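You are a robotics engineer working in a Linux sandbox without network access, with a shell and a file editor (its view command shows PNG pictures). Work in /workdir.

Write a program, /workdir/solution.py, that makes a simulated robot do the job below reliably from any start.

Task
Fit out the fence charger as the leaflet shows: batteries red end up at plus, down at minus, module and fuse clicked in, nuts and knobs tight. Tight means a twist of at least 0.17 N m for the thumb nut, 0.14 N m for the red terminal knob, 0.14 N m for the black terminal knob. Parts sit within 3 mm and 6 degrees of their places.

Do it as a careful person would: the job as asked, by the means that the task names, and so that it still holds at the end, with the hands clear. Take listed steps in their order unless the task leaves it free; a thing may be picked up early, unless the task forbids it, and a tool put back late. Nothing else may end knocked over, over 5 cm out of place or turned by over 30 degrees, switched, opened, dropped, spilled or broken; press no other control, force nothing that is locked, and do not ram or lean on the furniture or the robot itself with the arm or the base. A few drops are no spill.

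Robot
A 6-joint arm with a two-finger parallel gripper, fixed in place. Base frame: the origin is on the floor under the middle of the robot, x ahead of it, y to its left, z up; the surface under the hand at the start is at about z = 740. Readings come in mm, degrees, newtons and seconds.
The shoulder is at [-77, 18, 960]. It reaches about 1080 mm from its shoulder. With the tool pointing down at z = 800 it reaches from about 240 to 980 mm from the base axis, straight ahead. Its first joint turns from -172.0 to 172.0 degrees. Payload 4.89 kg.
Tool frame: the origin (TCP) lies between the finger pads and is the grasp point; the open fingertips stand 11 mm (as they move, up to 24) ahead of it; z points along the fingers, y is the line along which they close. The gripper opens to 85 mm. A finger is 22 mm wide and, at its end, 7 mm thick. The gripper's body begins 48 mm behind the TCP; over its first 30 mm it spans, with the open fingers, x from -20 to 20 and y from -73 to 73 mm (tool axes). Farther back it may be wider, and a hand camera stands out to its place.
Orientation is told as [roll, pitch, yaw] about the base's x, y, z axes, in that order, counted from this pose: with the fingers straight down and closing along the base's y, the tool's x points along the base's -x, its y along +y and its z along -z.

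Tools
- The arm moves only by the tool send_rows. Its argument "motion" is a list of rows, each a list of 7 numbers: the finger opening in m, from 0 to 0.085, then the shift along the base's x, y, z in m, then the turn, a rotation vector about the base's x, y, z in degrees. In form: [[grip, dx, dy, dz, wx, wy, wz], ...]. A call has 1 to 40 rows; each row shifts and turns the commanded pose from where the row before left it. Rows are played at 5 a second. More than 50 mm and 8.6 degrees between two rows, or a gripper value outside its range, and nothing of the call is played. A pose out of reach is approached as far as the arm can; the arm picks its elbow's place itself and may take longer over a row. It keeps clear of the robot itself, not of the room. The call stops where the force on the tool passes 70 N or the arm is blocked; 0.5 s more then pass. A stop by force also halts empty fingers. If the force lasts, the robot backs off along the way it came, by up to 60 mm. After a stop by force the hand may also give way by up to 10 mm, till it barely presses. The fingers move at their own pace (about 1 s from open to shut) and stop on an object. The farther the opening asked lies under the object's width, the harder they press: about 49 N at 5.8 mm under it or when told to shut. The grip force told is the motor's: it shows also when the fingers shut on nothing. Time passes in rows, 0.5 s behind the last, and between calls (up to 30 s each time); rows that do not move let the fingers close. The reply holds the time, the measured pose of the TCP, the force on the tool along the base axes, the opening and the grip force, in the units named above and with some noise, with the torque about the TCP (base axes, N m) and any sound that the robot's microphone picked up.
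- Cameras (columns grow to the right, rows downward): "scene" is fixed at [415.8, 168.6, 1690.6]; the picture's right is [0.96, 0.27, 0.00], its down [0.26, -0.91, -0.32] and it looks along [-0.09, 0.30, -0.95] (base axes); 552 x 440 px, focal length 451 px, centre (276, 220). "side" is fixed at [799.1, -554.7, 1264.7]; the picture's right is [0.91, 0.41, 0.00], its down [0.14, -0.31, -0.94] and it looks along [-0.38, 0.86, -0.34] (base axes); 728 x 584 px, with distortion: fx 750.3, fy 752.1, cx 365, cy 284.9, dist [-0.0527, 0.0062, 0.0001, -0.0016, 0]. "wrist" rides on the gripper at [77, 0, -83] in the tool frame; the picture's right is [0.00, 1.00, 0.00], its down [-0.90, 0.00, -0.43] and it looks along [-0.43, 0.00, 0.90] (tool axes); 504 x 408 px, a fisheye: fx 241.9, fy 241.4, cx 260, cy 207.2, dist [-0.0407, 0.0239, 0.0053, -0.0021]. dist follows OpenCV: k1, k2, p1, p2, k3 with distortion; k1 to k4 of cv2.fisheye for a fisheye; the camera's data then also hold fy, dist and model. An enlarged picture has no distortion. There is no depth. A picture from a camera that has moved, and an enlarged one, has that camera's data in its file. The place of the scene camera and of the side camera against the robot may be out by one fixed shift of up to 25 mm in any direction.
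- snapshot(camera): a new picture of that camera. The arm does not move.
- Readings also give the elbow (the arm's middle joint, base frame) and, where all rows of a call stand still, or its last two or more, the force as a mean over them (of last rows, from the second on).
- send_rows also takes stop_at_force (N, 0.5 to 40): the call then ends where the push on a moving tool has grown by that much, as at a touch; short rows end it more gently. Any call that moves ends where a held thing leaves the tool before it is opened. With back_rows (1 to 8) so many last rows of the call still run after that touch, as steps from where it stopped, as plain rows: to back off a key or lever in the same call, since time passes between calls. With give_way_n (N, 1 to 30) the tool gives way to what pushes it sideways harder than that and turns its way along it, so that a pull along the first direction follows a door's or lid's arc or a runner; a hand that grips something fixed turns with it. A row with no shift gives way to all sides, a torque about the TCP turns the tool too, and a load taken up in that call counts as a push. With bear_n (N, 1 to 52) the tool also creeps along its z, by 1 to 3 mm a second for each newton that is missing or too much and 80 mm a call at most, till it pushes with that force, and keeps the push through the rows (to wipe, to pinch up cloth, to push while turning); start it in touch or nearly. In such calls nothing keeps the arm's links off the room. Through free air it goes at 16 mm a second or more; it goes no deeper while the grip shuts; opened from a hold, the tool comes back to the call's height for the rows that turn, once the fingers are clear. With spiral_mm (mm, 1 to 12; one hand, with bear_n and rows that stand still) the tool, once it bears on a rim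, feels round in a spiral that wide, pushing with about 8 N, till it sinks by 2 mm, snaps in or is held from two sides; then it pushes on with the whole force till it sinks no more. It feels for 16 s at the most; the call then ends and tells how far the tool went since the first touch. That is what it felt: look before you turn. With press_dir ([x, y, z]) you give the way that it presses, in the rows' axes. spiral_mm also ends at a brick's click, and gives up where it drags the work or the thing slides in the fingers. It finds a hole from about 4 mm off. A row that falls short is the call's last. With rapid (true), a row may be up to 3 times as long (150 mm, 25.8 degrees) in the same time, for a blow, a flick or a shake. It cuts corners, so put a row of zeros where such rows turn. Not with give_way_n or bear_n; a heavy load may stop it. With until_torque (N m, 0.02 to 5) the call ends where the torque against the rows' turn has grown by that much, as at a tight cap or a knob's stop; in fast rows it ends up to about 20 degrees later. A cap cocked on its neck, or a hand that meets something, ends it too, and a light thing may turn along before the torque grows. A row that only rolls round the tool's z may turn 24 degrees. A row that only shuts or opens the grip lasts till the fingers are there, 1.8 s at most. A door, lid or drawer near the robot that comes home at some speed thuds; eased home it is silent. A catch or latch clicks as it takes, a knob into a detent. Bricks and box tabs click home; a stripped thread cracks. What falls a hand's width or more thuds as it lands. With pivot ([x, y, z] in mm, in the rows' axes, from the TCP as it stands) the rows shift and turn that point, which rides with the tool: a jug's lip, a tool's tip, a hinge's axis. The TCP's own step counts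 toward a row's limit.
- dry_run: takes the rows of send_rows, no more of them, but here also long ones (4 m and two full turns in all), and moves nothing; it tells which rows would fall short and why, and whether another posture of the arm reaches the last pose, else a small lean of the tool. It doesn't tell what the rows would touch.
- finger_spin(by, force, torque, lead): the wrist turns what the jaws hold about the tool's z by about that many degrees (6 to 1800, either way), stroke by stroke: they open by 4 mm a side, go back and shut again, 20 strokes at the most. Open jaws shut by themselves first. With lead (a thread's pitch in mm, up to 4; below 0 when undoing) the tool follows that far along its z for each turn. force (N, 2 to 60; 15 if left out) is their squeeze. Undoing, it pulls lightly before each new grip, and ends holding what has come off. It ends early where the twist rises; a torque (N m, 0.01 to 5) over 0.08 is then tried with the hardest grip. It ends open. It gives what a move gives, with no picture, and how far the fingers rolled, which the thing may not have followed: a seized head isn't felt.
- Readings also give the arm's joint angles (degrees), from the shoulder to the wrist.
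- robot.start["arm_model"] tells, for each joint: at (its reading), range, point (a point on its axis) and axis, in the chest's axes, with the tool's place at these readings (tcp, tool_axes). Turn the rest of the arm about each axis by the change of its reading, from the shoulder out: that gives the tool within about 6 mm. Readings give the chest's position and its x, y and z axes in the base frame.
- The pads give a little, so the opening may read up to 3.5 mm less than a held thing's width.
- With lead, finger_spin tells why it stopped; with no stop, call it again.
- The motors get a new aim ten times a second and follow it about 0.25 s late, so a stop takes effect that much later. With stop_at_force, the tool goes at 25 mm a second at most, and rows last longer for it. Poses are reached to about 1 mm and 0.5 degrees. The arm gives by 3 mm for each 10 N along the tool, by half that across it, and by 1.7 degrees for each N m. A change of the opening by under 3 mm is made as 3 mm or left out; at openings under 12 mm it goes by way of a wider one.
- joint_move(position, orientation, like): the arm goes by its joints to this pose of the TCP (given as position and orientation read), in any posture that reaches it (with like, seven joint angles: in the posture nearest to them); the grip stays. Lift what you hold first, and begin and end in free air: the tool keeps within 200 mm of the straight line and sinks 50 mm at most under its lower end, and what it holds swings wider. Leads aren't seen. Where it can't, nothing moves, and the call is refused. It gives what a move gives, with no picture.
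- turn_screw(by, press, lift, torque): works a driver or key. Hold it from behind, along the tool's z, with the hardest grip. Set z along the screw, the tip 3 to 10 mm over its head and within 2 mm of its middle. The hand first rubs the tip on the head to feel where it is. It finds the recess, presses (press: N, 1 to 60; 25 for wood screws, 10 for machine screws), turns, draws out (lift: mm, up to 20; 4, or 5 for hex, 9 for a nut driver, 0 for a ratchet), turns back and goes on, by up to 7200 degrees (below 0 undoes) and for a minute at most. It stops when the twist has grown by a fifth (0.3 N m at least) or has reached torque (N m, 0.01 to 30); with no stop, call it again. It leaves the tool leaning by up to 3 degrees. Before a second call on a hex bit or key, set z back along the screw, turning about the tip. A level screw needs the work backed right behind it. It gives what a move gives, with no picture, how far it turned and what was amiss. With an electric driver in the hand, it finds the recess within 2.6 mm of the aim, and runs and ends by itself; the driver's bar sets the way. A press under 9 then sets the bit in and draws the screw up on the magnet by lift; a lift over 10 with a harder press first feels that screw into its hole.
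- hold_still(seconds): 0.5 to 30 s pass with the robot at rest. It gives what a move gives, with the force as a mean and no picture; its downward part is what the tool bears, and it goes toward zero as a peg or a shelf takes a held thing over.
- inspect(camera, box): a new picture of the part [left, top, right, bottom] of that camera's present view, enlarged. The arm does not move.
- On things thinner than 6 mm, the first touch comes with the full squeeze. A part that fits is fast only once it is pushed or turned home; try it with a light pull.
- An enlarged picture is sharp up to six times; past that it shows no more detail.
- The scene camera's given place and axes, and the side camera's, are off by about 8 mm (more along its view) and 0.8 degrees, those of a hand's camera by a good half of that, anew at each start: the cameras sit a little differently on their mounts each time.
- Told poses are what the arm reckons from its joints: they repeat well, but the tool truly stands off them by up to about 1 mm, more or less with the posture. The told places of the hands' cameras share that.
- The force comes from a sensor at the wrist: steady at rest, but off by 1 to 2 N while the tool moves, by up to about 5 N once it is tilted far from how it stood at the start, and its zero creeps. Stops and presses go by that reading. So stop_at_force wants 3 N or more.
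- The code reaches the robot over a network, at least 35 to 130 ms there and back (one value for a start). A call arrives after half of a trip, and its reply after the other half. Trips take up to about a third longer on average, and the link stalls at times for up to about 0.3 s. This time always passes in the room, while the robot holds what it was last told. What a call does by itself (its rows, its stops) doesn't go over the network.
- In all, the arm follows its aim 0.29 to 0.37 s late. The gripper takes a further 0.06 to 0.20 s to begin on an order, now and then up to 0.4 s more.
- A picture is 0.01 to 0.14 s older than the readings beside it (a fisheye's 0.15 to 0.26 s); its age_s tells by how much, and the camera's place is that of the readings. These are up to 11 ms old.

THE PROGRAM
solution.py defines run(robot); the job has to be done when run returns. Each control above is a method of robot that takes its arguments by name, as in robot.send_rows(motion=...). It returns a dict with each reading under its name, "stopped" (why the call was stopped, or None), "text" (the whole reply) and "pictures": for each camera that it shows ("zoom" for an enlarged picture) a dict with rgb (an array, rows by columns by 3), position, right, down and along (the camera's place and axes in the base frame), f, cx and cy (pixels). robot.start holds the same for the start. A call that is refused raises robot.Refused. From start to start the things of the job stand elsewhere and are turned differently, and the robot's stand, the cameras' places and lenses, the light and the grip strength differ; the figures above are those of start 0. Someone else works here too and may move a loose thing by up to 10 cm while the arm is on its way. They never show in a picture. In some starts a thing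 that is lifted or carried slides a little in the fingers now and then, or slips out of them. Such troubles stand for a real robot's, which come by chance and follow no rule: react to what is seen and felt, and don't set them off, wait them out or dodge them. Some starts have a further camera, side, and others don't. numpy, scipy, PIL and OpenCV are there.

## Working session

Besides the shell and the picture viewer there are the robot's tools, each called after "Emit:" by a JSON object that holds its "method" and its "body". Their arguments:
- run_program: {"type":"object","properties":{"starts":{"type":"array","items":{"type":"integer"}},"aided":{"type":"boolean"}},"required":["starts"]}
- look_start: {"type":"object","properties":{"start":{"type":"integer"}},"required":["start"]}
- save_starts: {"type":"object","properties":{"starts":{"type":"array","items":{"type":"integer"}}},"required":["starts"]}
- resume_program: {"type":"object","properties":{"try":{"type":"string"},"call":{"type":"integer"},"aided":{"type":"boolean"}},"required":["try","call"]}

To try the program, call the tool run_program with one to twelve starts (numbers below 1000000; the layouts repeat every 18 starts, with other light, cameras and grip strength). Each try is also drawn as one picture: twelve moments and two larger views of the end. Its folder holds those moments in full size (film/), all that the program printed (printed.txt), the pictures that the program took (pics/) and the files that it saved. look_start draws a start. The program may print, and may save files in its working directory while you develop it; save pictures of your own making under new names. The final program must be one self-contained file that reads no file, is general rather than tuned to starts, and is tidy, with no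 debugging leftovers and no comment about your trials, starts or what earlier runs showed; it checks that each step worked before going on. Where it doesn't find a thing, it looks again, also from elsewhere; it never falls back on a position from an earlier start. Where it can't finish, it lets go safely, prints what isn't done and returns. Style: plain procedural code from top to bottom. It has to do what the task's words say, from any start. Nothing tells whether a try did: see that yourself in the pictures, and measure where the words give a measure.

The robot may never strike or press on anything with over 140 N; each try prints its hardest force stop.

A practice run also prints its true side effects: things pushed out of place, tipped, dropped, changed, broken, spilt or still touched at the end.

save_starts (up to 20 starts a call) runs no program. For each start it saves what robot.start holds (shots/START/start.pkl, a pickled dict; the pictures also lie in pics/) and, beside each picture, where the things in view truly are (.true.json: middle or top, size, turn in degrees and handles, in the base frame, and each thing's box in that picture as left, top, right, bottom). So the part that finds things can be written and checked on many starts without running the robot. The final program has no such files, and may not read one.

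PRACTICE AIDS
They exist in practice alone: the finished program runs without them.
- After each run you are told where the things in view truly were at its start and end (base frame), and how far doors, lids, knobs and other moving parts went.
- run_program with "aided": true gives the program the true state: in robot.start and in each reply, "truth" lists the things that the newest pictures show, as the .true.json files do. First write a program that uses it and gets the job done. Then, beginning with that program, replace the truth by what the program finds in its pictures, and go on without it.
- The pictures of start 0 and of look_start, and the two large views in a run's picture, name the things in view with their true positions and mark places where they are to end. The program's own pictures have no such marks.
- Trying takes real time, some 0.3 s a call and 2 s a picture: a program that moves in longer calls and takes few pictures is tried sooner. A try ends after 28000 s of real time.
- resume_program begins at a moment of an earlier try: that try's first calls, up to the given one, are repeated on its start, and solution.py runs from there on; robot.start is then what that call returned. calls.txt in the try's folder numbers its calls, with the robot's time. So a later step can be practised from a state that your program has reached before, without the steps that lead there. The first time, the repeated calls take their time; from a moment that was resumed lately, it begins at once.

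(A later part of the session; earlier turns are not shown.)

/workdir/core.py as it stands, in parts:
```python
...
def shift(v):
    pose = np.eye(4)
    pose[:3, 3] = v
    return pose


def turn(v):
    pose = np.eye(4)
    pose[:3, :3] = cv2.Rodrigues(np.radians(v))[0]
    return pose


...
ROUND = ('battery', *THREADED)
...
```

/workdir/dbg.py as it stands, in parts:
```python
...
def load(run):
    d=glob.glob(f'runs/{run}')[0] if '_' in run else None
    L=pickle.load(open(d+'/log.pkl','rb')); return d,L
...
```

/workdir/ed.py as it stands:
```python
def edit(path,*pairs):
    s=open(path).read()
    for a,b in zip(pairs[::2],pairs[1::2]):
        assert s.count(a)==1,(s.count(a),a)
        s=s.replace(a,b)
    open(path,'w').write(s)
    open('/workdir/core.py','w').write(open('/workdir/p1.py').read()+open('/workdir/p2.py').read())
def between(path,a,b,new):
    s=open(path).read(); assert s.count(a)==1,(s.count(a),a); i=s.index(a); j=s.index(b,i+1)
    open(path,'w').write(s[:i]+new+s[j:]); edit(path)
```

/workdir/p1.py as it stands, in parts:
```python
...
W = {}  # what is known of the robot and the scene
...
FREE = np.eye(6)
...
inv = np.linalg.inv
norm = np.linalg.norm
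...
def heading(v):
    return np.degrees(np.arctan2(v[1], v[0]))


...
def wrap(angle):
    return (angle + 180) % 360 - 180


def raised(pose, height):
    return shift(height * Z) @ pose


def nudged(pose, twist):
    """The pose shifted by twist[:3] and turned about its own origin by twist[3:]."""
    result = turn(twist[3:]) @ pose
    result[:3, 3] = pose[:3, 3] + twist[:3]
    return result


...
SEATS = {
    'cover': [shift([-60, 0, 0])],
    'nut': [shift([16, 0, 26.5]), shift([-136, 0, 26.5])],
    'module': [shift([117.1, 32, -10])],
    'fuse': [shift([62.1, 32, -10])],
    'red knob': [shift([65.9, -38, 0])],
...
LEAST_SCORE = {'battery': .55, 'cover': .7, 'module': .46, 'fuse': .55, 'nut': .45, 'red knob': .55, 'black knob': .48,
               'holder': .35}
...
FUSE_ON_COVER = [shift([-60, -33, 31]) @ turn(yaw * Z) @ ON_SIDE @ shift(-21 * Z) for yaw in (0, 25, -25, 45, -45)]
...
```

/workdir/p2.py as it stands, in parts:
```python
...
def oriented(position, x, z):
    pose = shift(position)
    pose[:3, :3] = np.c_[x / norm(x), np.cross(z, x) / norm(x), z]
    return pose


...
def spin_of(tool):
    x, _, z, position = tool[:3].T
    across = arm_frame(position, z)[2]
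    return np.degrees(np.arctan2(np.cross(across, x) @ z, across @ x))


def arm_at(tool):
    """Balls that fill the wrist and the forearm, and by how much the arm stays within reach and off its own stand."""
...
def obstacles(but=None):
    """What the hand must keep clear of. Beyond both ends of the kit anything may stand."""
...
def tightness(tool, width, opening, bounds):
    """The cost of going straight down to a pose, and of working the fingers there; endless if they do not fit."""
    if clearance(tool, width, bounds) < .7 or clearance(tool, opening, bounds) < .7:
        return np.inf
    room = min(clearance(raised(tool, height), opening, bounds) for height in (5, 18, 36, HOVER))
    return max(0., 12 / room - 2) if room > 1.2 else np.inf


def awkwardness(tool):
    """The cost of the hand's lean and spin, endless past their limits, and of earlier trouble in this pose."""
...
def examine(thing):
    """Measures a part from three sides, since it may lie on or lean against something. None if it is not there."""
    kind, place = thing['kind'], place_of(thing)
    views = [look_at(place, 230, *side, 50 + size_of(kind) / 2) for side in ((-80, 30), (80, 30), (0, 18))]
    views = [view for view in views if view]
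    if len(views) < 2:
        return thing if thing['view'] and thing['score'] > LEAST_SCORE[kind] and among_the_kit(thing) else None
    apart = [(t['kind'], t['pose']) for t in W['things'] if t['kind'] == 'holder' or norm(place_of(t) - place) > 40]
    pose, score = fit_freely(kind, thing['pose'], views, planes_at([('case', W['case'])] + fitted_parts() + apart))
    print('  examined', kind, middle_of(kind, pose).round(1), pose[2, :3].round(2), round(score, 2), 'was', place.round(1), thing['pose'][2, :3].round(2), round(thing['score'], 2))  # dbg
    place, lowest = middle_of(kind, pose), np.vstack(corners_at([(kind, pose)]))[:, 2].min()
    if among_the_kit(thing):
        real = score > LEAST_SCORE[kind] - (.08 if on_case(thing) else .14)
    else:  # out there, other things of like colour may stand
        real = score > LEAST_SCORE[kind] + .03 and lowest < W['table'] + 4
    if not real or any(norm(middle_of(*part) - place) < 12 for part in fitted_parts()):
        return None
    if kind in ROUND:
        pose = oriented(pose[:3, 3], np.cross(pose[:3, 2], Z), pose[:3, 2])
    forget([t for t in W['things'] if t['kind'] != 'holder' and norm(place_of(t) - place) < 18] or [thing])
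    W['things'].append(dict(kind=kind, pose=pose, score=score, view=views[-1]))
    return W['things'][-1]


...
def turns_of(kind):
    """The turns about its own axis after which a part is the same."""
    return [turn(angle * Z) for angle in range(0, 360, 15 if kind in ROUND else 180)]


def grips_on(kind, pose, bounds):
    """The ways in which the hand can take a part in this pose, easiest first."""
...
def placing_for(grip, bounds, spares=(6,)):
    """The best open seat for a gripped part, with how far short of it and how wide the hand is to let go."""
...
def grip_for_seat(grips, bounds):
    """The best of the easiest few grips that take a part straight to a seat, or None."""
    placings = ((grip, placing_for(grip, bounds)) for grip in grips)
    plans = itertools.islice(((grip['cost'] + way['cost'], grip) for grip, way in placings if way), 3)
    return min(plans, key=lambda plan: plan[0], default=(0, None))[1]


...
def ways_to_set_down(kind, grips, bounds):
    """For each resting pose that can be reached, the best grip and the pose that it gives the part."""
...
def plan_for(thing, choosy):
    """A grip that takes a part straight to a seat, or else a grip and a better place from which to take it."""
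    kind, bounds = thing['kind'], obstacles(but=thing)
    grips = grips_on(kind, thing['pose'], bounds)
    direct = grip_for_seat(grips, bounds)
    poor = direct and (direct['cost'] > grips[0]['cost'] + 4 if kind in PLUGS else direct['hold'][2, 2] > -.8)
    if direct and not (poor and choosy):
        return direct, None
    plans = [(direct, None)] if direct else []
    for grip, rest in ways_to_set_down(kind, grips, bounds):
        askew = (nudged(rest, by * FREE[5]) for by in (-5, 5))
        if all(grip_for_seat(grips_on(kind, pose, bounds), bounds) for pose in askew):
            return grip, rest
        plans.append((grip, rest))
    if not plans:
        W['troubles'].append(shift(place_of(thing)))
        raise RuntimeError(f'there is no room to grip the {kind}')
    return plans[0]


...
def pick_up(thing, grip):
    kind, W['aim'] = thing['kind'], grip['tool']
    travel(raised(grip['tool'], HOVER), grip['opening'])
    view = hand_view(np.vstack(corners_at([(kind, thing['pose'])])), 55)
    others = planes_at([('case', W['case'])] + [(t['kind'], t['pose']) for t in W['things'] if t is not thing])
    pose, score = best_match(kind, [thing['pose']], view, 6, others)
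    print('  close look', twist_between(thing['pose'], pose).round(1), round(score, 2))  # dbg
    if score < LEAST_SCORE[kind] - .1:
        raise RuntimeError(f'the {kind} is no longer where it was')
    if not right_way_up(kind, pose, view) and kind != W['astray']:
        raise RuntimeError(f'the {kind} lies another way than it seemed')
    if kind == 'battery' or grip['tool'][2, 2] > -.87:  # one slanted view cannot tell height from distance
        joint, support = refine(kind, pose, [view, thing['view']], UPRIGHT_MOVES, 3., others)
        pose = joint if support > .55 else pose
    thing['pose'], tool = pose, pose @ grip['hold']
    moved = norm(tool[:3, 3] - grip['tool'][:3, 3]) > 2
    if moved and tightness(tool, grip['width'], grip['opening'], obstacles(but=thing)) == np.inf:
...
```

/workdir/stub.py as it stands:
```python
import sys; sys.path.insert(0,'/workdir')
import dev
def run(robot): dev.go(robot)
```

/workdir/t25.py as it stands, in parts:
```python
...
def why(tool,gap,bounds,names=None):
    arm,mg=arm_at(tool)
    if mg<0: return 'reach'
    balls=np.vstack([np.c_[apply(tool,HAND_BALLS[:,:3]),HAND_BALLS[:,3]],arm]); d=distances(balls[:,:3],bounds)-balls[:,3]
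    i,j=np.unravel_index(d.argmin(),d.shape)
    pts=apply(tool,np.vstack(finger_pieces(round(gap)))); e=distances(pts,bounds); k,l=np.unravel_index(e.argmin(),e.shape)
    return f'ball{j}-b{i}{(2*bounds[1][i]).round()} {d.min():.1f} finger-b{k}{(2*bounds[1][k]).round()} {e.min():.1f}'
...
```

```bash
cd /workdir && cat t89.py; echo ------; cat t73.py; echo ------; cat dbg.py; echo -----; cat pol.py; echo; cat dev.py; ls runs | tail -20
```

```text
from t25 import *
d,L=load('024_start405')
n=[e['n'] for e in L if e['name']=='inspect' and e['by'][-2]=='pick_up' and len(e['state']['fitted'])==10][-1]
v=view(d,L,n); th=[t for t in W['things'] if t['kind']=='fuse'][0]; print(n,place_of(th),(inv(W['case'])@th['pose']).round(2))
b=obstacles(but=th)
for g in grips_on('fuse',th['pose'],b):
    s=''
    for t in turns_of('fuse'):
      for short in (0,4):
        tool=raised(W['case']@SEATS['fuse'][0]@t@g['hold'],short); back=-tool[:3,2]; lean=np.degrees(np.arccos(back[2]))
        if lean<80: s+=f"\n      short {short} lean {lean:.0f} aside {wrap(heading(back)-heading(W['shoulder']-tool[:3,3])):.0f} spin {spin_of(tool):.0f} awk {awkwardness(tool):.1f} margin {arm_at(tool)[1]:.0f} "+why(tool,g['width']+6,b)
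    if s: print('  grip',g['width'],round(g['cost'],1),'lean',np.degrees(np.arccos(-g['tool'][2,2])).round(),'spin',round(spin_of(g['tool'])),s)
------
from t25 import *
import time
d,L=load('018_start215'); W.clear(); W.update(after(L,343)); th=min([t for t in W['things'] if t['kind']=='nut'],key=lambda t:t['pose'][2,2])
p0=th['pose'][:3,3].copy()
W['fitted']=[]
for kind in ('nut','red knob','battery'):
  for o,h,per in RESTS[kind]:
    for yaw in (0,70,160,250) if per else (0,):
        th['kind']=kind; th['pose']=shift([p0[0],p0[1],W['table']+h])@turn(yaw*Z)@o; t0=time.time(); s=''
        for moves in range(5):
            try: g,rest=plan_for(th,choosy=moves < (1 if kind in PLUGS else 3 if kind in THREADED else 0))
            except RuntimeError as e: s+=' FAIL'; break
            s+=f" [lean {np.degrees(np.arccos(min(1,-g['tool'][2,2]))):.0f} hold {g['hold'][2,2]:.2f}]"
            if rest is None: break
            th['pose']=rest; s+=f'->{rest[2,2]:.1f}'
        print(kind,o[2,2].round(2),yaw,s,round(time.time()-t0),flush=True)
------
import pickle,json,glob,sys,numpy as np,cv2
from PIL import Image
import core
from core import *
from show import tiles
np.set_printoptions(suppress=True,precision=2,linewidth=200)
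def load(run):
    d=glob.glob(f'runs/{run}')[0] if '_' in run else None
    L=pickle.load(open(d+'/log.pkl','rb')); return d,L
def view(d,L,n):
    e=[e for e in L if e['n']==n and 'state' in e and e['name'] in('inspect','snapshot')][0]
    k=[x['n'] for x in L if x['name']=='inspect'].index(n); f=sorted(glob.glob(f'{d}/pics/*_zoom.png'),key=lambda f:int(f.split('/')[-1].split('_')[0]))[k]; j=json.load(open(f[:-4]+'.json'))
    j['rgb']=np.array(Image.open(f).convert('RGB')); W.clear(); W.update(e['state']); W.setdefault('astray',None); W.setdefault('cells',W.get('felt'))
    v=view_of(j,'zoom' in f); v['hand']=[apply(W['tool'],p) for p in finger_pieces(round(W['gap']))+[PALM]]; v['screens']=[planes_of(p) for p in v['hand']]
    v['truth']=e['reply'].get('truth'); v['im']=j['rgb'].copy(); v['by']=e['by']; return v
def draw(v,kind,pose,col=(0,255,255),others=()):
    _,u,_,_,seen=outline(kind,pose,v,others)
    for q in u[seen]: cv2.circle(v['im'],tuple(np.round(q*4).astype(int)),4,col,-1,shift=2)
def after(L,n): return [e for e in L if e['n']>=n and 'state' in e and (e['n']>n or e['name'] in('fit','end'))][0]['state']
def overlay(d,L,n):
    v=view(d,L,n); s=after(L,n); held=[(W['held']['kind'],W['tool']@inv(s['held']['hold'] if s['held'] else W['held']['hold']))] if W['held'] else []
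    o=planes_at(fitted_parts()+held)
    draw(v,'case',s['case'],others=o); draw(v,'leaflet',s['leaflet'],(255,0,0),planes_at([('case',s['case'])]))
    for k,p in held: draw(v,k,p,(255,255,0))
    for t in s['things']: draw(v,t['kind'],t['pose'],(255,0,255))
    return v['im'],f'{d[5:]} {n} {v["by"][-2]}'
if __name__=='__main__':
    ims=[]
    for a in sys.argv[2:]:
        r,ns=a.split(':'); d,L=load(r)
        ims+=[overlay(d,L,int(n)) for n in ns.split(',')]
    tiles(ims,min(4,len(ims)),int(sys.argv[1]),'v/a.png')
-----
import glob,json,sys,numpy as np
from PIL import Image
from show import tiles
ims=[]
for d in sorted(glob.glob(f'runs/{sys.argv[1]}_*')):
    fs=sorted(glob.glob(d+'/pics/*_zoom.json'),key=lambda f:int(f.split('/')[-1].split('_')[0]))
    J=[json.load(open(f)) for f in fs]
    # review look: eye 260 mm from the middle of the bores, 10 degrees off the vertical
    c=[f for f,j in zip(fs,J) if abs(j['position'][2]-(788+260*np.cos(np.radians(10))))<9 and 460<j['f']<500]

    print(d[-3:],[f.split('/')[-1][:3] for f in c],end='; ')
    im=Image.open(c[0][:-5]+'.png').convert('RGB'); w,h=im.size
    ims.append((im.crop((int(.22*w),int(.22*h),int(.78*w),int(.78*h))),d[-3:]))
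tiles(ims,4,330,'v/a.png')

"""Development wrapper: logs calls and state."""
import pickle,time,copy,builtins,traceback,sys,os
import numpy as np
import core
from core import W
CHAOS={}; RNG=np.random.default_rng(); LOG=[]; ECHO=[]; N=[0]; T0=[time.time()]; CLOCK=[0.]
def state():
    s={k:v for k,v in W.items() if k not in('robot','lens','things')}
    s['things']=[dict(t,view=None) for t in W.get('things',[])]
    return copy.deepcopy(s)
class Proxy:
    def __init__(s,robot): s.r=robot; s.start=robot.start; s.Refused=robot.Refused
    def __getattr__(s,name):
        f=getattr(s.r,name)
        def call(**k):
            by=[x.name for x in traceback.extract_stack()[-5:-1]]
            if name=='send_rows' and W.get('held') and CHAOS.get(W['held']['kind']) and (('travel' in by and len(k['motion'])>4) or (by[-2]=='pick_up' and len(k['motion'])==4 and RNG.random()<.4)):
                CHAOS[W['held']['kind']]-=1; m=[list(x) for x in k['motion']]; i=int(RNG.integers(0,min(len(m)-2,5))); g=m[0][0]
                m=m[:i+4]
                for x in m[i:]: x[0]=min(.085,W['held']['width']/1000+.01)
                f(motion=m); N[0]+=1; k=dict(motion=[[g,0,0,0,0,0,0]]*3); core.print('CHAOS drop',W['held']['kind'],i,len(m))
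            r=f(**k); N[0]+=1; CLOCK[0]=r.get('clock',CLOCK[0])
            e=dict(n=N[0],name=name,args={a:b for a,b in k.items() if a!='motion'},rows=len(k.get('motion',[])),reply={a:b for a,b in r.items() if a not in('pictures','text')},by=[x.name for x in traceback.extract_stack()[-5:-1]])
            if name in('inspect','snapshot'): e['state']=state()
            if r.get('stopped') or r.get('heard'): e['text']=r['text']
            LOG.append(e); return r
        return call
def go(robot,resume=None):
    out=open('log.txt','w')
    def pr(*a):
        line=f'{N[0]} {CLOCK[0]:.0f}s '+' '.join(str(x) for x in a); out.write(line+'\n'); out.flush()
        if str(a[0]).startswith(('Trying','Stopped','The hand','Not done','Done')) and (ECHO.append(1) or len(ECHO)<1 or not str(a[0]).startswith('Trying')): builtins.print(line)
    core.print=pr
    np.set_printoptions(suppress=True,precision=2,linewidth=200)
    fit=core.fit
    def logged(*a):
        LOG.append(dict(n=N[0],name='fit',state=state())); pr('== fit',a); pickle.dump(LOG,open('log.pkl','wb')); return fit(*a)
    core.fit=logged
    p=Proxy(robot); LOG.append(dict(n=0,name='start',reply={'truth':robot.start.get('truth')}))
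    try:
        if resume: resume(p)
        else: core.run(p)
    except Exception:
        pr('Stopped: CRASH',traceback.format_exc()[-900:])
    finally:
        LOG.append(dict(n=N[0],name='end',state=state())); pickle.dump(LOG,open('log.pkl','wb')); core.fit=fit
        builtins.print('calls',N[0],'clock',CLOCK[0],'real',round(time.time()-T0[0]),'cpu',round(time.process_time()))
022_start302
022_start303
022_start304
022_start305
023_start400
023_start401
023_start402
023_start403
023_start404
023_start405
023_start406
023_start407
023_start408
023_start409
023_start410
023_start411
024_start405
024_start408
024_start409
024_start410
```

```bash
cd /workdir && python - <<'E'
from ed import edit
edit('p2.py',
"""        askew = (nudged(rest, by * FREE[5]) for by in (-5, 5))
""","""        askew = (nudged(rest, np.r_[0, 0, 0, yaw * Z + tip * rest[:3, 0]]) for yaw, tip in ((-5, 4), (5, -4)))
""",
"if score < LEAST_SCORE[kind] - .1:\n        raise RuntimeError(f'the {kind} is no longer","if score < min(LEAST_SCORE[kind] - .1, .4):\n        raise RuntimeError(f'the {kind} is no longer")
E
cat > t90.py <<'E'
from t25 import *
import time,sys
for run in sys.argv[1:]:
    d,L=load(run)
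    st=[e for e in L if e['name']=='fit' and len(e['state']['fitted'])==10]
    if not st: print(run,'none'); continue
    W.clear(); W.update(st[0]['state']); W['troubles']=[]
    th=[t for t in W['things'] if t['kind']=='fuse']
    if not th: print(run,'no fuse'); continue
    th=th[0]; t0=time.time(); b=obstacles(but=th)
    g,rest=plan_for(th,True)
    s=f"{run} layout {int(run.split('start')[1])%18} upright {th['pose'][2,2]:.1f} lean {np.degrees(np.arccos(min(1,-g['tool'][2,2]))):.0f} rest {None if rest is None else ((inv(W['case'])@rest)[:3,3].round(),(inv(W['case'])@rest)[:3,2].round(2))} t {time.time()-t0:.1f}"
    if rest is not None:
        for yaw,tip in ((0,0),(-5,4),(5,-4),(-5,-4),(5,4),(0,4),(0,-4)):
            p=nudged(rest,np.r_[0,0,0,yaw*Z+tip*rest[:3,0]])
            gg=grip_for_seat(grips_on('fuse',p,b),b)
            s+=' '+('-' if gg is None else f"{np.degrees(np.arccos(min(1,-gg['tool'][2,2]))):.0f}/{spin_of(gg['tool']):.0f}/m{arm_at(placing_for(gg,b)['tool'])[1]:.0f}")
    print(s,flush=True)
E
ls runs | grep -E "^0(1[6-9]|2[0-4])" | tr '\n' ' '; nproc
```

```text
016_start108 016_start109 016_start110 016_start111 017_start200 017_start201 017_start202 017_start203 017_start204 017_start205 018_start206 018_start207 018_start208 018_start209 018_start210 018_start211 018_start212 018_start213 018_start214 018_start215 018_start221 018_start222 019_start230 019_start231 019_start232 019_start233 019_start234 019_start235 019_start236 019_start237 019_start238 019_start239 019_start240 019_start241 020_start252 020_start253 020_start254 020_start255 020_start256 020_start257 020_start258 020_start259 020_start260 020_start261 020_start262 020_start263 021_start258 021_start264 021_start265 021_start266 021_start267 021_start268 021_start269 021_start276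 021_start287 021_start293 022_start294 022_start295 022_start296 022_start297 022_start298 022_start299 022_start300 022_start301 022_start302 022_start303 022_start304 022_start305 023_start400 023_start401 023_start402 023_start403 023_start404 023_start405 023_start406 023_start407 023_start408 023_start409 023_start410 023_start411 024_start405 024_start408 024_start409 024_start410 2
```

```bash
cd /workdir && (timeout 500 python t90.py 020_start252 020_start253 020_start254 020_start255 020_start256 020_start257 021_start258 020_start259 020_start260 > o1.txt 2>&1 &) ; timeout 500 python t90.py 020_start261 020_start262 020_start263 021_start264 021_start265 021_start266 021_start267 021_start268 021_start269 024_start405 > o2.txt 2>&1; sleep 5; cat o1.txt o2.txt
```

```text
020_start252 layout 0 upright 1.0 lean 0 rest None t 0.1
020_start253 layout 1 upright 0.0 lean 0 rest (array([ 56., 147., -44.]), array([-0.78,  0.63,  0.  ])) t 2.1 45/-15/m271 45/-9/m255 45/-21/m287 45/-9/m287 45/-21/m255 45/-15/m255 45/-15/m287
020_start254 layout 2 upright 0.0 lean 0 rest (array([-60., -12.,  31.]), array([ 0., -1.,  0.])) t 1.1 70/12/m94 70/16/m75 70/9/m113 70/16/m113 70/9/m75 70/12/m75 70/12/m113
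020_start255 layout 3 upright 0.0 lean 0 rest (array([-60., -12.,  31.]), array([ 0., -1.,  0.])) t 0.7 70/3/m52 70/6/m32 70/0/m72 70/5/m72 70/-0/m32 70/3/m31 70/3/m72
020_start256 layout 4 upright 1.0 lean 0 rest None t 0.1
020_start257 layout 5 upright 0.0 lean 35 rest None t 0.1
021_start258 layout 6 upright 0.0 lean 0 rest (array([-60., -12.,  31.]), array([-0., -1.,  0.])) t 0.7 70/3/m190 70/7/m170 70/0/m210 70/6/m210 70/-0/m170 70/3/m170 70/3/m210
020_start259 layout 7 upright 0.0 lean 45 rest (array([  11., -258.,  -44.]), array([-0.49,  0.87,  0.  ])) t 2.4 - - - - - - -
020_start260 layout 8 upright 0.0 lean 0 rest (array([ 10., 142., -43.]), array([-0.53,  0.85,  0.  ])) t 1.5 45/-16/m247 45/-10/m230 45/-22/m266 45/-10/m266 45/157/m230 45/-16/m229 45/-16/m266
020_start261 layout 9 upright 0.0 lean 0 rest (array([-60., -12.,  31.]), array([ 0., -1.,  0.])) t 9.9 - - 70/-3/m29 70/2/m29 - - 70/-1/m29
020_start262 layout 10 upright 0.0 lean 35 rest None t 0.1
020_start263 layout 11 upright 1.0 lean 0 rest None t 0.1
021_start264 layout 12 upright 0.0 lean 35 rest None t 0.1
021_start265 layout 13 upright 0.0 lean 0 rest (array([-60., -12.,  31.]), array([ 0., -1.,  0.])) t 14.6 70/8/m20 - 70/5/m40 70/10/m40 - - 70/8/m40
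021_start266 layout 14 upright 0.0 lean 0 rest (array([-60., -12.,  31.]), array([ 0., -1.,  0.])) t 16.2 70/7/m22 - 70/4/m42 70/9/m42 - - 70/7/m42
021_start267 layout 15 upright 0.0 lean 0 rest (array([-60., -12.,  31.]), array([-0., -1.,  0.])) t 0.6 70/2/m101 70/5/m81 70/-1/m122 70/5/m122 70/-1/m81 70/2/m81 70/2/m122
021_start268 layout 16 upright 1.0 lean 0 rest None t 0.1
021_start269 layout 17 upright 1.0 lean 0 rest None t 0.1
024_start405 layout 9 upright 0.0 lean 0 rest (array([-60., -12.,  31.]), array([ 0., -1.,  0.])) t 13.1 70/-1/m12 - 70/-3/m32 70/2/m32 - - 70/-1/m32
```

```bash
cd /workdir && grep -n "== fit" runs/024_start405/log.txt | tail -4; awk '/== fit \(.fuse/,/== fit \(.red/' runs/024_start405/log.txt | cut -c1-200 | head -90; python t89.py
```

```text
139:369 699s == fit ('module',)
161:430 797s == fit ('fuse',)
183:488 890s == fit ('red knob',)
206:551 1016s == fit ('black knob',)
430 797s == fit ('fuse',)
432 800s fuse at [784. 536. 745.] 0.89 grip 29 45 0.0 lean 0 rest True
434 803s   close look [-0.2  0.7  0.  -0.  -0.   0.7] 0.83
443 816s   gripped fuse gap 28.8 force [ 0.   0.5 -0.4] touched False
447 824s   hold [ 0.   0.3 -0.2] [ 0.  -0.1 -0. ] 0.79 [0]
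453 834s fuse at [444. 623. 819.] 0.98 grip 29 45 0.0 lean 70 rest False
455 839s   close look [-0.9 -0.6  0.   0.  -0.   0.3] 0.53
461 849s   gripped fuse gap 28.8 force [-0.4  3.1  0.9] touched False
465 858s   case [ 0.06  0.71  0.75  0.    0.   -0.04] 0.9
466 858s   hold [0.2 0.3 1.1] [-0.   0.  -0.3] 0.97 [2]
469 864s     push -0.0 [-0.1  0.1  3.9] 
470 865s     push 0.1 [-0.7  0.1  7.9] 
471 867s     push 2.5 [-0.4 -0.2  7.7] 
472 868s     push 3.0 [-0.4 -0.3 11.3] 
473 870s     push 3.9 [-0.6 -0.4 15.1] 
477 875s   try 0 in by 5.5 True force [-0.5 -0.1  0.5] off [0.3 0.2] 
478 876s     push -0.0 [-0.1 -0.2  4.1] 
479 878s     push -0.0 [-0.5 -0.4  7.9] 
480 879s     push -0.0 [-0.8 -0.7 12. ] 
481 881s     push 0.7 [-1.1 -0.8 17.2] 
482 882s     push 4.2 [-1.1 -1.  13.6] snap
488 890s fitted fuse
488 890s == fit ('red knob',)
455 [444.12 623.14 818.64] [[  1.    -0.     0.   -59.46]
 [  0.     0.    -1.   -11.9 ]
 [  0.     1.     0.    31.  ]
 [  0.     0.     0.     1.  ]]
  grip 29 0.0 lean 35.0 spin -2 
      short 0 lean 55 aside -179 spin -5 awk inf margin -142 reach
      short 4 lean 55 aside -179 spin -5 awk inf margin -142 reach
      short 0 lean 55 aside 1 spin 172 awk inf margin 275 ball0-b17[172.  92.  26.] 17.8 finger-b21[25. 25. 10.] -4.4
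      short 4 lean 55 aside 1 spin 172 awk inf margin 277 ball0-b17[172.  92.  26.] 21.6 finger-b21[25. 25. 10.] -1.4
  grip 29 0.0 lean 45.0 spin -2 
      short 0 lean 45 aside -179 spin -6 awk inf margin -102 reach
      short 4 lean 45 aside -179 spin -6 awk inf margin -103 reach
      short 0 lean 45 aside 1 spin 170 awk inf margin 293 ball0-b21[25. 25. 10.] 25.9 finger-b21[25. 25. 10.] -3.2
      short 4 lean 45 aside 1 spin 170 awk inf margin 293 ball0-b21[25. 25. 10.] 28.9 finger-b21[25. 25. 10.] -1.6
  grip 29 0.0 lean 55.0 spin -2 
      short 0 lean 35 aside -179 spin -7 awk inf margin -59 reach
      short 4 lean 35 aside -179 spin -7 awk inf margin -59 reach
      short 0 lean 35 aside 1 spin 169 awk inf margin 270 ball0-b21[25. 25. 10.] 28.9 finger-b21[25. 25. 10.] -0.4
      short 4 lean 35 aside 1 spin 169 awk inf margin 270 ball0-b21[25. 25. 10.] 32.4 finger-b21[25. 25. 10.] 0.1
  grip 29 0.0 lean 70.0 spin -1 
      short 0 lean 20 aside -179 spin -9 awk 4.0 margin 12 ball0-b23[44. 30. 38.] 41.5 finger-b23[44. 30. 38.] 1.5
      short 4 lean 20 aside -179 spin -9 awk 4.0 margin 11 ball0-b23[44. 30. 38.] 45.2 finger-b23[44. 30. 38.] 1.5
      short 0 lean 20 aside 1 spin 169 awk inf margin 218 ball0-b21[25. 25. 10.] 34.8 finger-b21[25. 25. 10.] 0.3
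      short 4 lean 20 aside 1 spin 169 awk inf margin 218 ball0-b21[25. 25. 10.] 38.7 finger-b23[44. 30. 38.] 1.6
```

```bash
cd /workdir && cat runs/023_start405/printed.txt | cut -c1-200; cat t25.py
```

```text
The nut is tightened to 0.32 N m.
The nut is tightened to 0.30 N m.
Trying again: the module slipped out of the fingers.
Trying again: the fingers did not get hold of the fuse.
Trying again: the fuse is no longer where it was.
Trying again: the fuse cannot be taken in a fitting grip.
Trying again: the fuse is no longer where it was.
The red knob is tightened to 0.24 N m.
The black knob is tightened to 0.24 N m.
Done: the fence charger is fitted out.
from dbg import *
import core
def why(tool,gap,bounds,names=None):
    arm,mg=arm_at(tool)
    if mg<0: return 'reach'
    balls=np.vstack([np.c_[apply(tool,HAND_BALLS[:,:3]),HAND_BALLS[:,3]],arm]); d=distances(balls[:,:3],bounds)-balls[:,3]
    i,j=np.unravel_index(d.argmin(),d.shape)
    pts=apply(tool,np.vstack(finger_pieces(round(gap)))); e=distances(pts,bounds); k,l=np.unravel_index(e.argmin(),e.shape)
    return f'ball{j}-b{i}{(2*bounds[1][i]).round()} {d.min():.1f} finger-b{k}{(2*bounds[1][k]).round()} {e.min():.1f}'
def study(run,n,kind):
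    d,L=load(run); W.clear(); W.update(after(L,n)); th=max([t for t in W['things'] if t['kind']==kind],key=lambda t:t['score'])
    print('==',run,n,place_of(th),'case y toward robot:',W['case'][:3,1]@(W['shoulder']-W['case'][:3,3])>0,'axis heading rel',wrap(heading(th['pose'][:3,2])-heading(W['shoulder']-place_of(th))).round())
    b=obstacles(but=th)
    for g in grips_on(kind,th["pose"],b):
        s=''
        for seat in open_seats(kind)[:1]:
            for t in turns_of(kind):
                tool=W['case']@seat@t@g['hold']; back=-tool[:3,2]; lean=np.degrees(np.arccos(back[2]))
                if lean<80: s+=f"\n      lean {lean:.0f} aside {wrap(heading(back)-heading(W['shoulder']-tool[:3,3])):.0f} spin {spin_of(tool):.0f} awk {awkwardness(tool):.1f} "+why(tool,g['width']+6,b)
        if s: print('  grip',g['width'],round(g['cost'],1),'lean',np.degrees(np.arccos(-g['tool'][2,2])).round(),'spin',round(spin_of(g['tool'])),s)
if __name__=='__main__':
    study('010_start3',370,'fuse'); study('010_start9',614,'module')
```

```bash
cd /workdir && cat > t91.py <<'E'
from t25 import *
import sys
run=sys.argv[1]
d,L=load(run)
st=[e for e in L if e['name']=='fit' and len(e['state']['fitted'])==10]
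W.clear(); W.update(st[0]['state']); W['troubles']=[]
th=[t for t in W['things'] if t['kind']=='fuse'][0]; b=obstacles(but=th)
print('case',W['case'][:3,3],heading(W['case'][:3,0]),'dist seat',norm((W['case']@SEATS['fuse'][0])[:2,3]-W['shoulder'][:2]))
for k,rest in enumerate(W['case']@FUSE_ON_COVER):
    print('rest',k,'set down',[ (g['width'],) for g,p in [x for x in ways_to_set_down.__call__('fuse',grips_on('fuse',th['pose'],b),b)][:0]] if 0 else '')
    for g in grips_on('fuse',rest,b):
        s=''
        for t in turns_of('fuse'):
          for short in (0,4):
            tool=raised(W['case']@SEATS['fuse'][0]@t@g['hold'],short); back=-tool[:3,2]; lean=np.degrees(np.arccos(back[2]))
            if lean<50 and awkwardness(tool)<99: s+=f"\n      short {short} lean {lean:.0f} aside {wrap(heading(back)-heading(W['shoulder']-tool[:3,3])):.0f} spin {spin_of(tool):.0f} awk {awkwardness(tool):.1f} margin {arm_at(tool)[1]:.0f} "+why(tool,g['width']+6,b)+f" T {tightness(tool,g['width'],g['width']+6,b):.1f}"
        if s: print('  grip',g['width'],round(g['cost'],1),'lean',np.degrees(np.arccos(-g['tool'][2,2])).round(),'spin',round(spin_of(g['tool'])),s)
E
python t91.py 024_start405
```

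```text
case [510.59 609.47 787.64] -40.61955941146642 dist seat 787.8677719071907
rest 0 set down 
  grip 29 0.0 lean 70.0 spin -1 
      short 0 lean 20 aside -179 spin -9 awk 4.0 margin 12 ball0-b23[44. 30. 38.] 41.5 finger-b23[44. 30. 38.] 1.5 T 5.7
      short 4 lean 20 aside -179 spin -9 awk 4.0 margin 11 ball0-b23[44. 30. 38.] 45.2 finger-b23[44. 30. 38.] 1.5 T 5.7
rest 1 set down 
  grip 29 0.2 lean 70.0 spin -16 
      short 0 lean 20 aside -179 spin -9 awk 4.0 margin 12 ball0-b23[44. 30. 38.] 41.5 finger-b23[44. 30. 38.] 1.5 T 5.7
      short 4 lean 20 aside -179 spin -9 awk 4.0 margin 11 ball0-b23[44. 30. 38.] 45.2 finger-b23[44. 30. 38.] 1.5 T 5.7
  grip 29 0.8 lean 45.0 spin 153 
      short 0 lean 45 aside 1 spin -10 awk 0.0 margin 293 ball4-b21[25. 25. 10.] 25.9 finger-b21[25. 25. 10.] -3.2 T inf
      short 4 lean 45 aside 1 spin -10 awk 0.0 margin 293 ball4-b21[25. 25. 10.] 28.9 finger-b21[25. 25. 10.] -1.6 T inf
  grip 29 0.9 lean 55.0 spin 156 
      short 0 lean 35 aside 1 spin -11 awk 0.1 margin 270 ball4-b21[25. 25. 10.] 28.9 finger-b21[25. 25. 10.] -0.4 T inf
      short 4 lean 35 aside 1 spin -11 awk 0.1 margin 270 ball4-b21[25. 25. 10.] 32.4 finger-b21[25. 25. 10.] 0.1 T inf
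rest 2 set down 
  grip 29 0.6 lean 70.0 spin 13 
      short 0 lean 20 aside -179 spin -9 awk 4.0 margin 12 ball0-b23[44. 30. 38.] 41.5 finger-b23[44. 30. 38.] 1.5 T 5.7
      short 4 lean 20 aside -179 spin -9 awk 4.0 margin 11 ball0-b23[44. 30. 38.] 45.2 finger-b23[44. 30. 38.] 1.5 T 5.7
  grip 29 1.1 lean 45.0 spin -157 
      short 0 lean 45 aside 1 spin -10 awk 0.0 margin 293 ball4-b21[25. 25. 10.] 25.9 finger-b21[25. 25. 10.] -3.2 T inf
      short 4 lean 45 aside 1 spin -10 awk 0.0 margin 293 ball4-b21[25. 25. 10.] 28.9 finger-b21[25. 25. 10.] -1.6 T inf
  grip 29 1.2 lean 55.0 spin -160 
      short 0 lean 35 aside 1 spin -11 awk 0.1 margin 270 ball4-b21[25. 25. 10.] 28.9 finger-b21[25. 25. 10.] -0.4 T inf
      short 4 lean 35 aside 1 spin -11 awk 0.1 margin 270 ball4-b21[25. 25. 10.] 32.4 finger-b21[25. 25. 10.] 0.1 T inf
rest 3 set down 
  grip 29 0.8 lean 70.0 spin -37 
      short 0 lean 20 aside -179 spin -9 awk 4.0 margin 12 ball0-b23[44. 30. 38.] 41.5 finger-b23[44. 30. 38.] 1.5 T 5.7
      short 4 lean 20 aside -179 spin -9 awk 4.0 margin 11 ball0-b23[44. 30. 38.] 45.2 finger-b23[44. 30. 38.] 1.5 T 5.7
  grip 29 1.1 lean 55.0 spin 132 
      short 0 lean 35 aside 1 spin -11 awk 0.1 margin 270 ball4-b21[25. 25. 10.] 28.9 finger-b21[25. 25. 10.] -0.4 T inf
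      short 4 lean 35 aside 1 spin -11 awk 0.1 margin 270 ball4-b21[25. 25. 10.] 32.4 finger-b21[25. 25. 10.] 0.1 T inf
  grip 29 1.3 lean 70.0 spin 143 
      short 0 lean 20 aside 1 spin -11 awk 0.1 margin 218 ball4-b21[25. 25. 10.] 34.8 finger-b21[25. 25. 10.] 0.3 T inf
      short 4 lean 20 aside 1 spin -11 awk 0.1 margin 218 ball4-b21[25. 25. 10.] 38.7 finger-b23[44. 30. 38.] 1.5 T 5.7
  grip 29 1.4 lean 45.0 spin 129 
      short 0 lean 45 aside 1 spin -10 awk 0.0 margin 293 ball4-b21[25. 25. 10.] 25.9 finger-b21[25. 25. 10.] -3.2 T inf
      short 4 lean 45 aside 1 spin -10 awk 0.0 margin 293 ball4-b21[25. 25. 10.] 28.9 finger-b21[25. 25. 10.] -1.6 T inf
rest 4 set down 
  grip 29 1.5 lean 70.0 spin 31 
      short 0 lean 20 aside -179 spin -9 awk 4.0 margin 12 ball0-b23[44. 30. 38.] 41.5 finger-b23[44. 30. 38.] 1.6 T 5.7
      short 4 lean 20 aside -179 spin -9 awk 4.0 margin 11 ball0-b23[44. 30. 38.] 45.2 finger-b23[44. 30. 38.] 1.6 T 5.7
  grip 29 1.7 lean 55.0 spin -137 
      short 0 lean 35 aside 1 spin -11 awk 0.1 margin 270 ball4-b21[25. 25. 10.] 28.9 finger-b21[25. 25. 10.] -0.4 T inf
      short 4 lean 35 aside 1 spin -11 awk 0.1 margin 270 ball4-b21[25. 25. 10.] 32.4 finger-b21[25. 25. 10.] 0.1 T inf
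  grip 29 1.9 lean 45.0 spin -134 
      short 0 lean 45 aside 1 spin -10 awk 0.0 margin 293 ball4-b21[25. 25. 10.] 25.9 finger-b21[25. 25. 10.] -3.2 T inf
      short 4 lean 45 aside 1 spin -10 awk 0.0 margin 293 ball4-b21[25. 25. 10.] 28.9 finger-b21[25. 25. 10.] -1.6 T inf
  grip 29 2.1 lean 70.0 spin -149 
      short 0 lean 20 aside 1 spin -11 awk 0.1 margin 218 ball4-b21[25. 25. 10.] 34.8 finger-b21[25. 25. 10.] 0.3 T inf
      short 4 lean 20 aside 1 spin -11 awk 0.1 margin 218 ball4-b21[25. 25. 10.] 38.7 finger-b23[44. 30. 38.] 1.5 T 5.7
```

```bash
cd /workdir && cat > t92.py <<'E'
from t25 import *
import sys,itertools
for run in sys.argv[1:]:
    d,L=load(run)
    st=[e for e in L if e['name']=='fit' and len(e['state']['fitted'])==10]
    W.clear(); W.update(st[0]['state']); W['troubles']=[]
    th=[t for t in W['things'] if t['kind']=='fuse'][0]; b=obstacles(but=th)
    grips=grips_on('fuse',th['pose'],b)
    print(run,[(g['width'],round(np.degrees(np.arccos(min(1,-g['tool'][2,2])))),round(spin_of(g['tool']))) for g in grips])
    for g,rest in itertools.islice(ways_to_set_down('fuse',grips,b),6):
        r=inv(W['case'])@rest
        s=f"  rest {r[:3,3].round()} {r[:3,2].round(2)} x {r[:3,0].round(2)} grip {g['width']} lean {np.degrees(np.arccos(min(1,-g['tool'][2,2]))):.0f}:"
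        for yaw,tip in ((0,0),(-5,4),(5,-4),(-5,-4),(5,4)):
            p=nudged(rest,np.r_[0,0,0,yaw*Z+tip*rest[:3,0]])
            gg=grip_for_seat(grips_on('fuse',p,b),b)
            s+=' '+('-' if gg is None else f"{np.degrees(np.arccos(min(1,-gg['tool'][2,2]))):.0f}/{spin_of(gg['tool']):.0f}/m{arm_at(placing_for(gg,b)['tool'])[1]:.0f}")
        print(s,flush=True)
E
python t92.py 024_start405 021_start265 021_start266 020_start259
```

```text
024_start405 [(29, 0, -5), (29, 35, -5)]
  rest [-60. -12.  31.] [ 0. -1.  0.] x [1. 0. 0.] grip 29 lean 0: 70/-1/m12 - 70/-3/m32 70/2/m32 -
  rest [-69. -14.  31.] [ 0.42 -0.91  0.  ] x [0.91 0.42 0.  ] grip 29 lean 35: 70/-16/m12 - 70/160/m200 70/-12/m32 -
  rest [-51. -14.  31.] [-0.42 -0.91  0.  ] x [ 0.91 -0.42  0.  ] grip 29 lean 35: 70/13/m12 - 70/10/m32 70/17/m32 -
  rest [-75. -18.  31.] [ 0.71 -0.71  0.  ] x [0.71 0.71 0.  ] grip 29 lean 35: 70/-37/m12 - 70/135/m200 70/150/m200 -
  rest [-45. -18.  31.] [-0.71 -0.71  0.  ] x [ 0.71 -0.71  0.  ] grip 29 lean 35: 70/31/m12 - 70/-154/m200 70/-142/m200 -
  rest [ 164. -177.  -43.] [-0.19 -0.98  0.  ] x [ 0.98 -0.19  0.  ] grip 29 lean 0: - - - - -
021_start265 [(29, 0, 55), (29, 0, -125), (29, 35, 68), (29, 35, -112), (29, 45, 70), (29, 45, -110), (np.float64(32.0), 0, -36), (29, 55, -109), (np.float64(32.0), 0, 144), (np.float64(32.0), 30, -43), (np.float64(32.0), 30, 137), (np.float64(32.0), 30, -25), (np.float64(32.0), 30, 155)]
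  rest [-60. -12.  31.] [ 0. -1.  0.] x [1. 0. 0.] grip 29 lean 0: 70/8/m20 - 70/5/m40 70/10/m40 -
  rest [-69. -14.  31.] [ 0.42 -0.91  0.  ] x [0.91 0.42 0.  ] grip 29 lean 35: 70/-6/m20 - 70/-8/m40 70/-3/m40 -
  rest [-51. -14.  31.] [-0.42 -0.91  0.  ] x [ 0.91 -0.42  0.  ] grip 29 lean 35: 70/26/m20 - 70/-159/m203 70/-148/m203 -
  rest [-75. -18.  31.] [ 0.71 -0.71  0.  ] x [0.71 0.71 0.  ] grip 29 lean 35: 70/-18/m20 - 70/157/m203 70/-15/m40 -
  rest [-45. -18.  31.] [-0.71 -0.71  0.  ] x [ 0.71 -0.71  0.  ] grip 29 lean 35: 70/58/m20 - 70/-133/m203 70/-109/m203 -
  rest [ -93. -262.  -44.] [ 0.6 -0.8  0. ] x [0.8 0.6 0. ] grip 29 lean 0: - - - - -
021_start266 [(29, 0, -64), (29, 0, 116), (29, 35, -83), (29, 35, 97), (29, 45, -90), (29, 45, 90), (29, 55, 82), (np.float64(32.0), 0, 26), (np.float64(32.0), 0, -154), (np.float64(32.0), 30, 31), (np.float64(32.0), 30, -149), (np.float64(32.0), 30, 18), (np.float64(32.0), 30, -162)]
  rest [-60. -12.  31.] [ 0. -1.  0.] x [ 1. -0.  0.] grip 29 lean 0: 70/7/m22 - 70/4/m42 70/9/m42 -
  rest [-69. -14.  31.] [ 0.42 -0.91  0.  ] x [0.91 0.42 0.  ] grip 29 lean 35: 70/-7/m22 - 70/-9/m42 70/-4/m42 -
  rest [-51. -14.  31.] [-0.42 -0.91  0.  ] x [ 0.91 -0.42  0.  ] grip 29 lean 35: 70/24/m22 - 70/-160/m206 70/-151/m206 -
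  rest [-75. -18.  31.] [ 0.71 -0.71  0.  ] x [0.71 0.71 0.  ] grip 29 lean 35: 70/-20/m22 - 70/155/m206 70/-16/m42 -
  rest [-45. -18.  31.] [-0.71 -0.71  0.  ] x [ 0.71 -0.71  0.  ] grip 29 lean 35: 70/54/m22 - 70/-136/m206 70/-114/m206 -
  rest [ -90. -224.  -44.] [ 0.54 -0.84  0.  ] x [0.84 0.54 0.  ] grip 29 lean 0: - - - - -
020_start259 [(29, 45, -19), (29, 45, 161), (29, 35, -21), (29, 35, 159)]
  rest [  11. -258.  -44.] [-0.49  0.87  0.  ] x [-0.87 -0.49  0.  ] grip 29 lean 45: - - - - -
  rest [   0. -261.  -44.] [0.01 1.   0.  ] x [-1.    0.01  0.  ] grip 29 lean 45: - - - - -
  rest [  18. -250.  -44.] [-0.86  0.51  0.  ] x [-0.51 -0.86  0.  ] grip 29 lean 45: - - - - -
  rest [ -10. -258.  -44.] [0.51 0.86 0.  ] x [-0.86  0.51  0.  ] grip 29 lean 45: - - - - -
  rest [  21. -240.  -44.] [-1.    0.01  0.  ] x [-0.01 -1.    0.  ] grip 29 lean 45: - - - - -
  rest [ -67. -257.  -44.] [-0.59  0.81  0.  ] x [-0.81 -0.59  0.  ] grip 29 lean 45: - - - - -
```

```bash
cd /workdir && grep -h "examined fuse" runs/0{18,19,20,21,22,24}_*/log.txt | cut -c1-160 | head -40; python - <<'E'
import json,glob,numpy as np
print(open('runs/023_start405/calls.txt').read()[:600])
E
```

```text
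568 1215s   examined fuse [337.7 446.  745. ] [-0.01  1.   -0.  ] 0.9 was [337.5 445.7 745.4] [0. 1. 0.] 0.96
593 1273s   examined fuse [269.8 722.2 819.7] [ 0.02  1.   -0.02] 0.86 was [269.8 722.2 819.9] [0. 1. 0.] 0.99
666 1400s   examined fuse [352.5 392.3 745. ] [ 0.  1. -0.] 0.91 was [352.7 392.7 744.8] [0. 1. 0.] 0.98
695 1462s   examined fuse [269.2 721.4 819.4] [ 0.01 -1.    0.01] 0.92 was [269.  721.5 819.2] [0. 1. 0.] 0.99
566 1242s   examined fuse [438.8 335.5 744.7] [-0.01 -1.   -0.01] 0.91 was [439.3 335.6 744.3] [0. 1. 0.] 0.99
590 1300s   examined fuse [266.5 622.1 819.2] [ 0.01  1.   -0.02] 0.91 was [266.8 622.6 818.8] [ 0. -1.  0.] 0.99
614 1304s   examined fuse [559.2 452.4 766.6] [0.   0.01 1.  ] 0.65 was [559.2 452.3 767.1] [0. 0. 1.] 0.99
710 1454s   examined fuse [566.  -74.6 766. ] [0.01 0.01 1.  ] 0.83 was [565.7 -74.9 766.9] [0. 0. 1.] 1.0
776 1684s   examined fuse [523.2 345.7 767. ] [ 0. -0.  1.] 0.8 was [523.1 345.7 767.2] [0. 0. 1.] 0.99
607 1306s   examined fuse [427.6 380.5 745.5] [-0.03  1.   -0.01] 0.84 was [427.8 380.3 744.7] [0. 1. 0.] 0.98
632 1370s   examined fuse [ 35.2 556.9 745.8] [0.02 1.   0.01] 0.84 was [ 35.1 556.8 744.7] [0. 1. 0.] 0.99
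561 1192s   examined fuse [425.8 482.  744.5] [-0.01  1.   -0.01] 0.82 was [425.7 481.8 744.6] [0. 1. 0.] 1.0
588 1257s   examined fuse [261.8 678.2 819.4] [ 0.   -1.   -0.02] 0.75 was [261.7 678.2 819.1] [0. 1. 0.] 0.98
662 1374s   examined fuse [394.1 392.1 744.5] [-0.01 -1.   -0.  ] 0.72 was [394.3 392.3 744.4] [0. 1. 0.] 0.59
690 1433s   examined fuse [392.  416.9 744.6] [ 0.01  1.   -0.  ] 0.83 was [392.1 417.  744.4] [0. 1. 0.] 0.85
713 1485s   examined fuse [330.3 658.1 819.3] [-0.01 -1.   -0.01] 0.92 was [330.7 658.3 818.8] [0. 1. 0.] 0.99
658 1358s   examined fuse [452.5 416.1 767.6] [ 0.01 -0.01  1.  ] 0.72 was [452.5 415.8 767.4] [0. 0. 1.] 0.86
682 1437s   examined fuse [548.3 -43.5 744.6] [0.01 1.   0.02] 0.7 was [549.  -44.7 744.6] [0. 1. 0.] 0.97
652 1356s   examined fuse [497.9  89.7 743.5] [-0.    1.   -0.03] 0.88 was [497.9  89.8 744.6] [0. 1. 0.] 1.0
677 1412s   examined fuse [568.6 254.8 818.5] [ 0.03 -1.   -0.01] 0.89 was [568.5 254.8 819.1] [0. 1. 0.] 0.94
862 1685s   examined fuse [652.1 143.1 791.9] [-0.01 -1.   -0.01] 0.84 was [652.  143.3 792.4] [0. 1. 0.] 0.95
887 1750s   examined fuse [431.1 335.6 743.8] [ 0.03 -1.   -0.03] 0.88 was [430.7 335.8 744.6] [0. 1. 0.] 0.99
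916 1808s   examined fuse [569.1 255.5 818.2] [-0.01  1.   -0.02] 0.87 was [569.1 255.7 818.9] [ 0. -1.  0.] 0.98
716 1482s   examined fuse [525.7 509.4 760.3] [-0.01 -1.   -0.01] 0.84 was [527.4 511.3 744.6] [0. 1. 0.] 0.66
743 1544s   examined fuse [328.6 731.7 818.5] [ 0.    1.   -0.02] 0.84 was [328.  732.  819.1] [ 0. -1.  0.] 0.95
577 1270s   examined fuse [485.3  -8.2 744.6] [-0.  1. -0.] 0.86 was [485.1  -8.1 744.5] [0. 1. 0.] 0.99
599 1327s   examined fuse [569.9 253.8 819.1] [ 0.02  1.   -0.02] 0.88 was [570.  253.6 819.1] [0. 1. 0.] 1.0
627 1368s   examined fuse [606.4 420.4 744.9] [ 0.    1.   -0.01] 0.93 was [606.4 420.7 744.6] [0. 1. 0.] 1.0
655 1436s   examined fuse [327.  730.3 819.2] [ 0.02  1.   -0.02] 0.8 was [327.3 730.1 819. ] [0. 1. 0.] 0.96
874 2005s   examined fuse [339.  358.4 743.4] [-0.02  1.   -0.04] 0.8 was [339.1 358.5 744.9] [0. 1. 0.] 0.99
899 2058s   examined fuse [146.9 555.6 743.5] [-0.03  1.    0.  ] 0.8 was [146.8 555.3 744.9] [0. 1. 0.] 0.99
633 1431s   examined fuse [754.3 453.2 744.5] [0. 1. 0.] 0.89 was [754.7 453.  744.5] [0. 1. 0.] 0.99
658 1503s   examined fuse [444.8 624.3 819.3] [ 0.01  1.   -0.  ] 0.94 was [445.1 624.4 819.2] [0. 1. 0.] 0.97
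687 1569s   examined fuse [445.8 624.9 819.4] [ 0.01  1.   -0.01] 0.88 was [445.9 624.8 819.2] [0. 1. 0.] 0.96
592 1316s   examined fuse [475.9 297.6 743.8] [0. 1. 0.] 0.8 was [476.3 297.2 743.8] [0. 1. 0.] 0.98
619 1383s   examined fuse [ 56.  546.2 743. ] [-0.    1.   -0.01] 0.82 was [ 56.7 546.2 743.8] [0. 1. 0.] 0.99
542 1207s   examined fuse [476.2 393.7 745.9] [ 0.    1.   -0.02] 0.86 was [476.5 394.  744.8] [0. 1. 0.] 1.0
561 1258s   examined fuse [476.1 393.9 746.1] [-0.    1.   -0.02] 0.89 was [476.3 394.5 744.8] [0. 1. 0.] 1.0
581 1308s   examined fuse [476.1 393.8 745.9] [-0.02  1.   -0.01] 0.91 was [476.5 393.7 744.8] [0. 1. 0.] 0.98
604 1365s   examined fuse [350.8 625.6 820.5] [ 0.01 -1.   -0.02] 0.9 was [351.2 625.7 819.3] [0. 1. 0.] 0.99
1 0.1 s snapshot
2 3.2 s send_rows
3 3.3 s inspect
4 5.5 s send_rows
5 5.6 s inspect
6 9.2 s send_rows
7 9.2 s inspect
8 15.2 s send_rows
9 15.2 s inspect
10 18.8 s send_rows
11 18.8 s inspect
12 21.9 s send_rows
13 22.0 s inspect
14 25.8 s send_rows
15 27.0 s send_rows
16 29.8 s send_rows
17 31.4 s send_rows
18 34.3 s send_rows
19 34.4 s inspect
20 39.3 s send_rows
21 39.4 s inspect
22 44.8 s send_rows
23 44.9 s inspect
24 49.1 s send_rows
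25 49.2 s inspect
26 57.1 s send_rows
27 57.2 s inspect
28 58.4 s send_rows
29 59.5 s send_rows
30 62.2 s send_rows
31 64.0 s send_rows
32 65.9 s send_rows
```

```bash
cd /workdir && python - <<'E'
from ed import edit
edit('p2.py',
"""        askew = (nudged(rest, np.r_[0, 0, 0, yaw * Z + tip * rest[:3, 0]]) for yaw, tip in ((-5, 4), (5, -4)))
""","""        askew = (nudged(rest, by * FREE[5]) for by in (-5, 5))
""",
"""    if kind in ROUND:
        pose = oriented(pose[:3, 3], np.cross(pose[:3, 2], Z), pose[:3, 2])
""","""    up = max(pose[:3, :3].T * np.sign(pose[2, :3, None]), key=lambda axis: axis[2])
    if kind in ROUND:
        pose = oriented(pose[:3, 3], np.cross(pose[:3, 2], Z), pose[:3, 2])
    elif up[2] > .997:  # what lies almost flat on one of its faces is taken to lie flat
        pose = shift(place) @ turn(np.degrees(np.cross(up, Z))) @ shift(-place) @ pose
""")
E
python - <<'E'
import sys; sys.path.insert(0,'/workdir')
from core import *
np.set_printoptions(suppress=True,precision=4)
for v in ([3,2,40],[92,1,10],[-88,2,100]):
    pose=turn(37*Z)@turn(np.array([v[0],v[1],0.])); place=np.array([5,5,5.])
    up = max(pose[:3, :3].T * np.sign(pose[2, :3, None]), key=lambda axis: axis[2])
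    p2=shift(place) @ turn(np.degrees(np.cross(up, Z))) @ shift(-place) @ pose
    print(up,p2[2,:3])
E
cp stub.py solution.py
```

```text
[ 0.0593 -0.0208  0.998 ] [-0.  0.  1.]
[ 0.03   -0.0211  0.9993] [-0.  1. -0.]
[ 0.0386 -0.0148  0.9991] [-0. -1.  0.]
```

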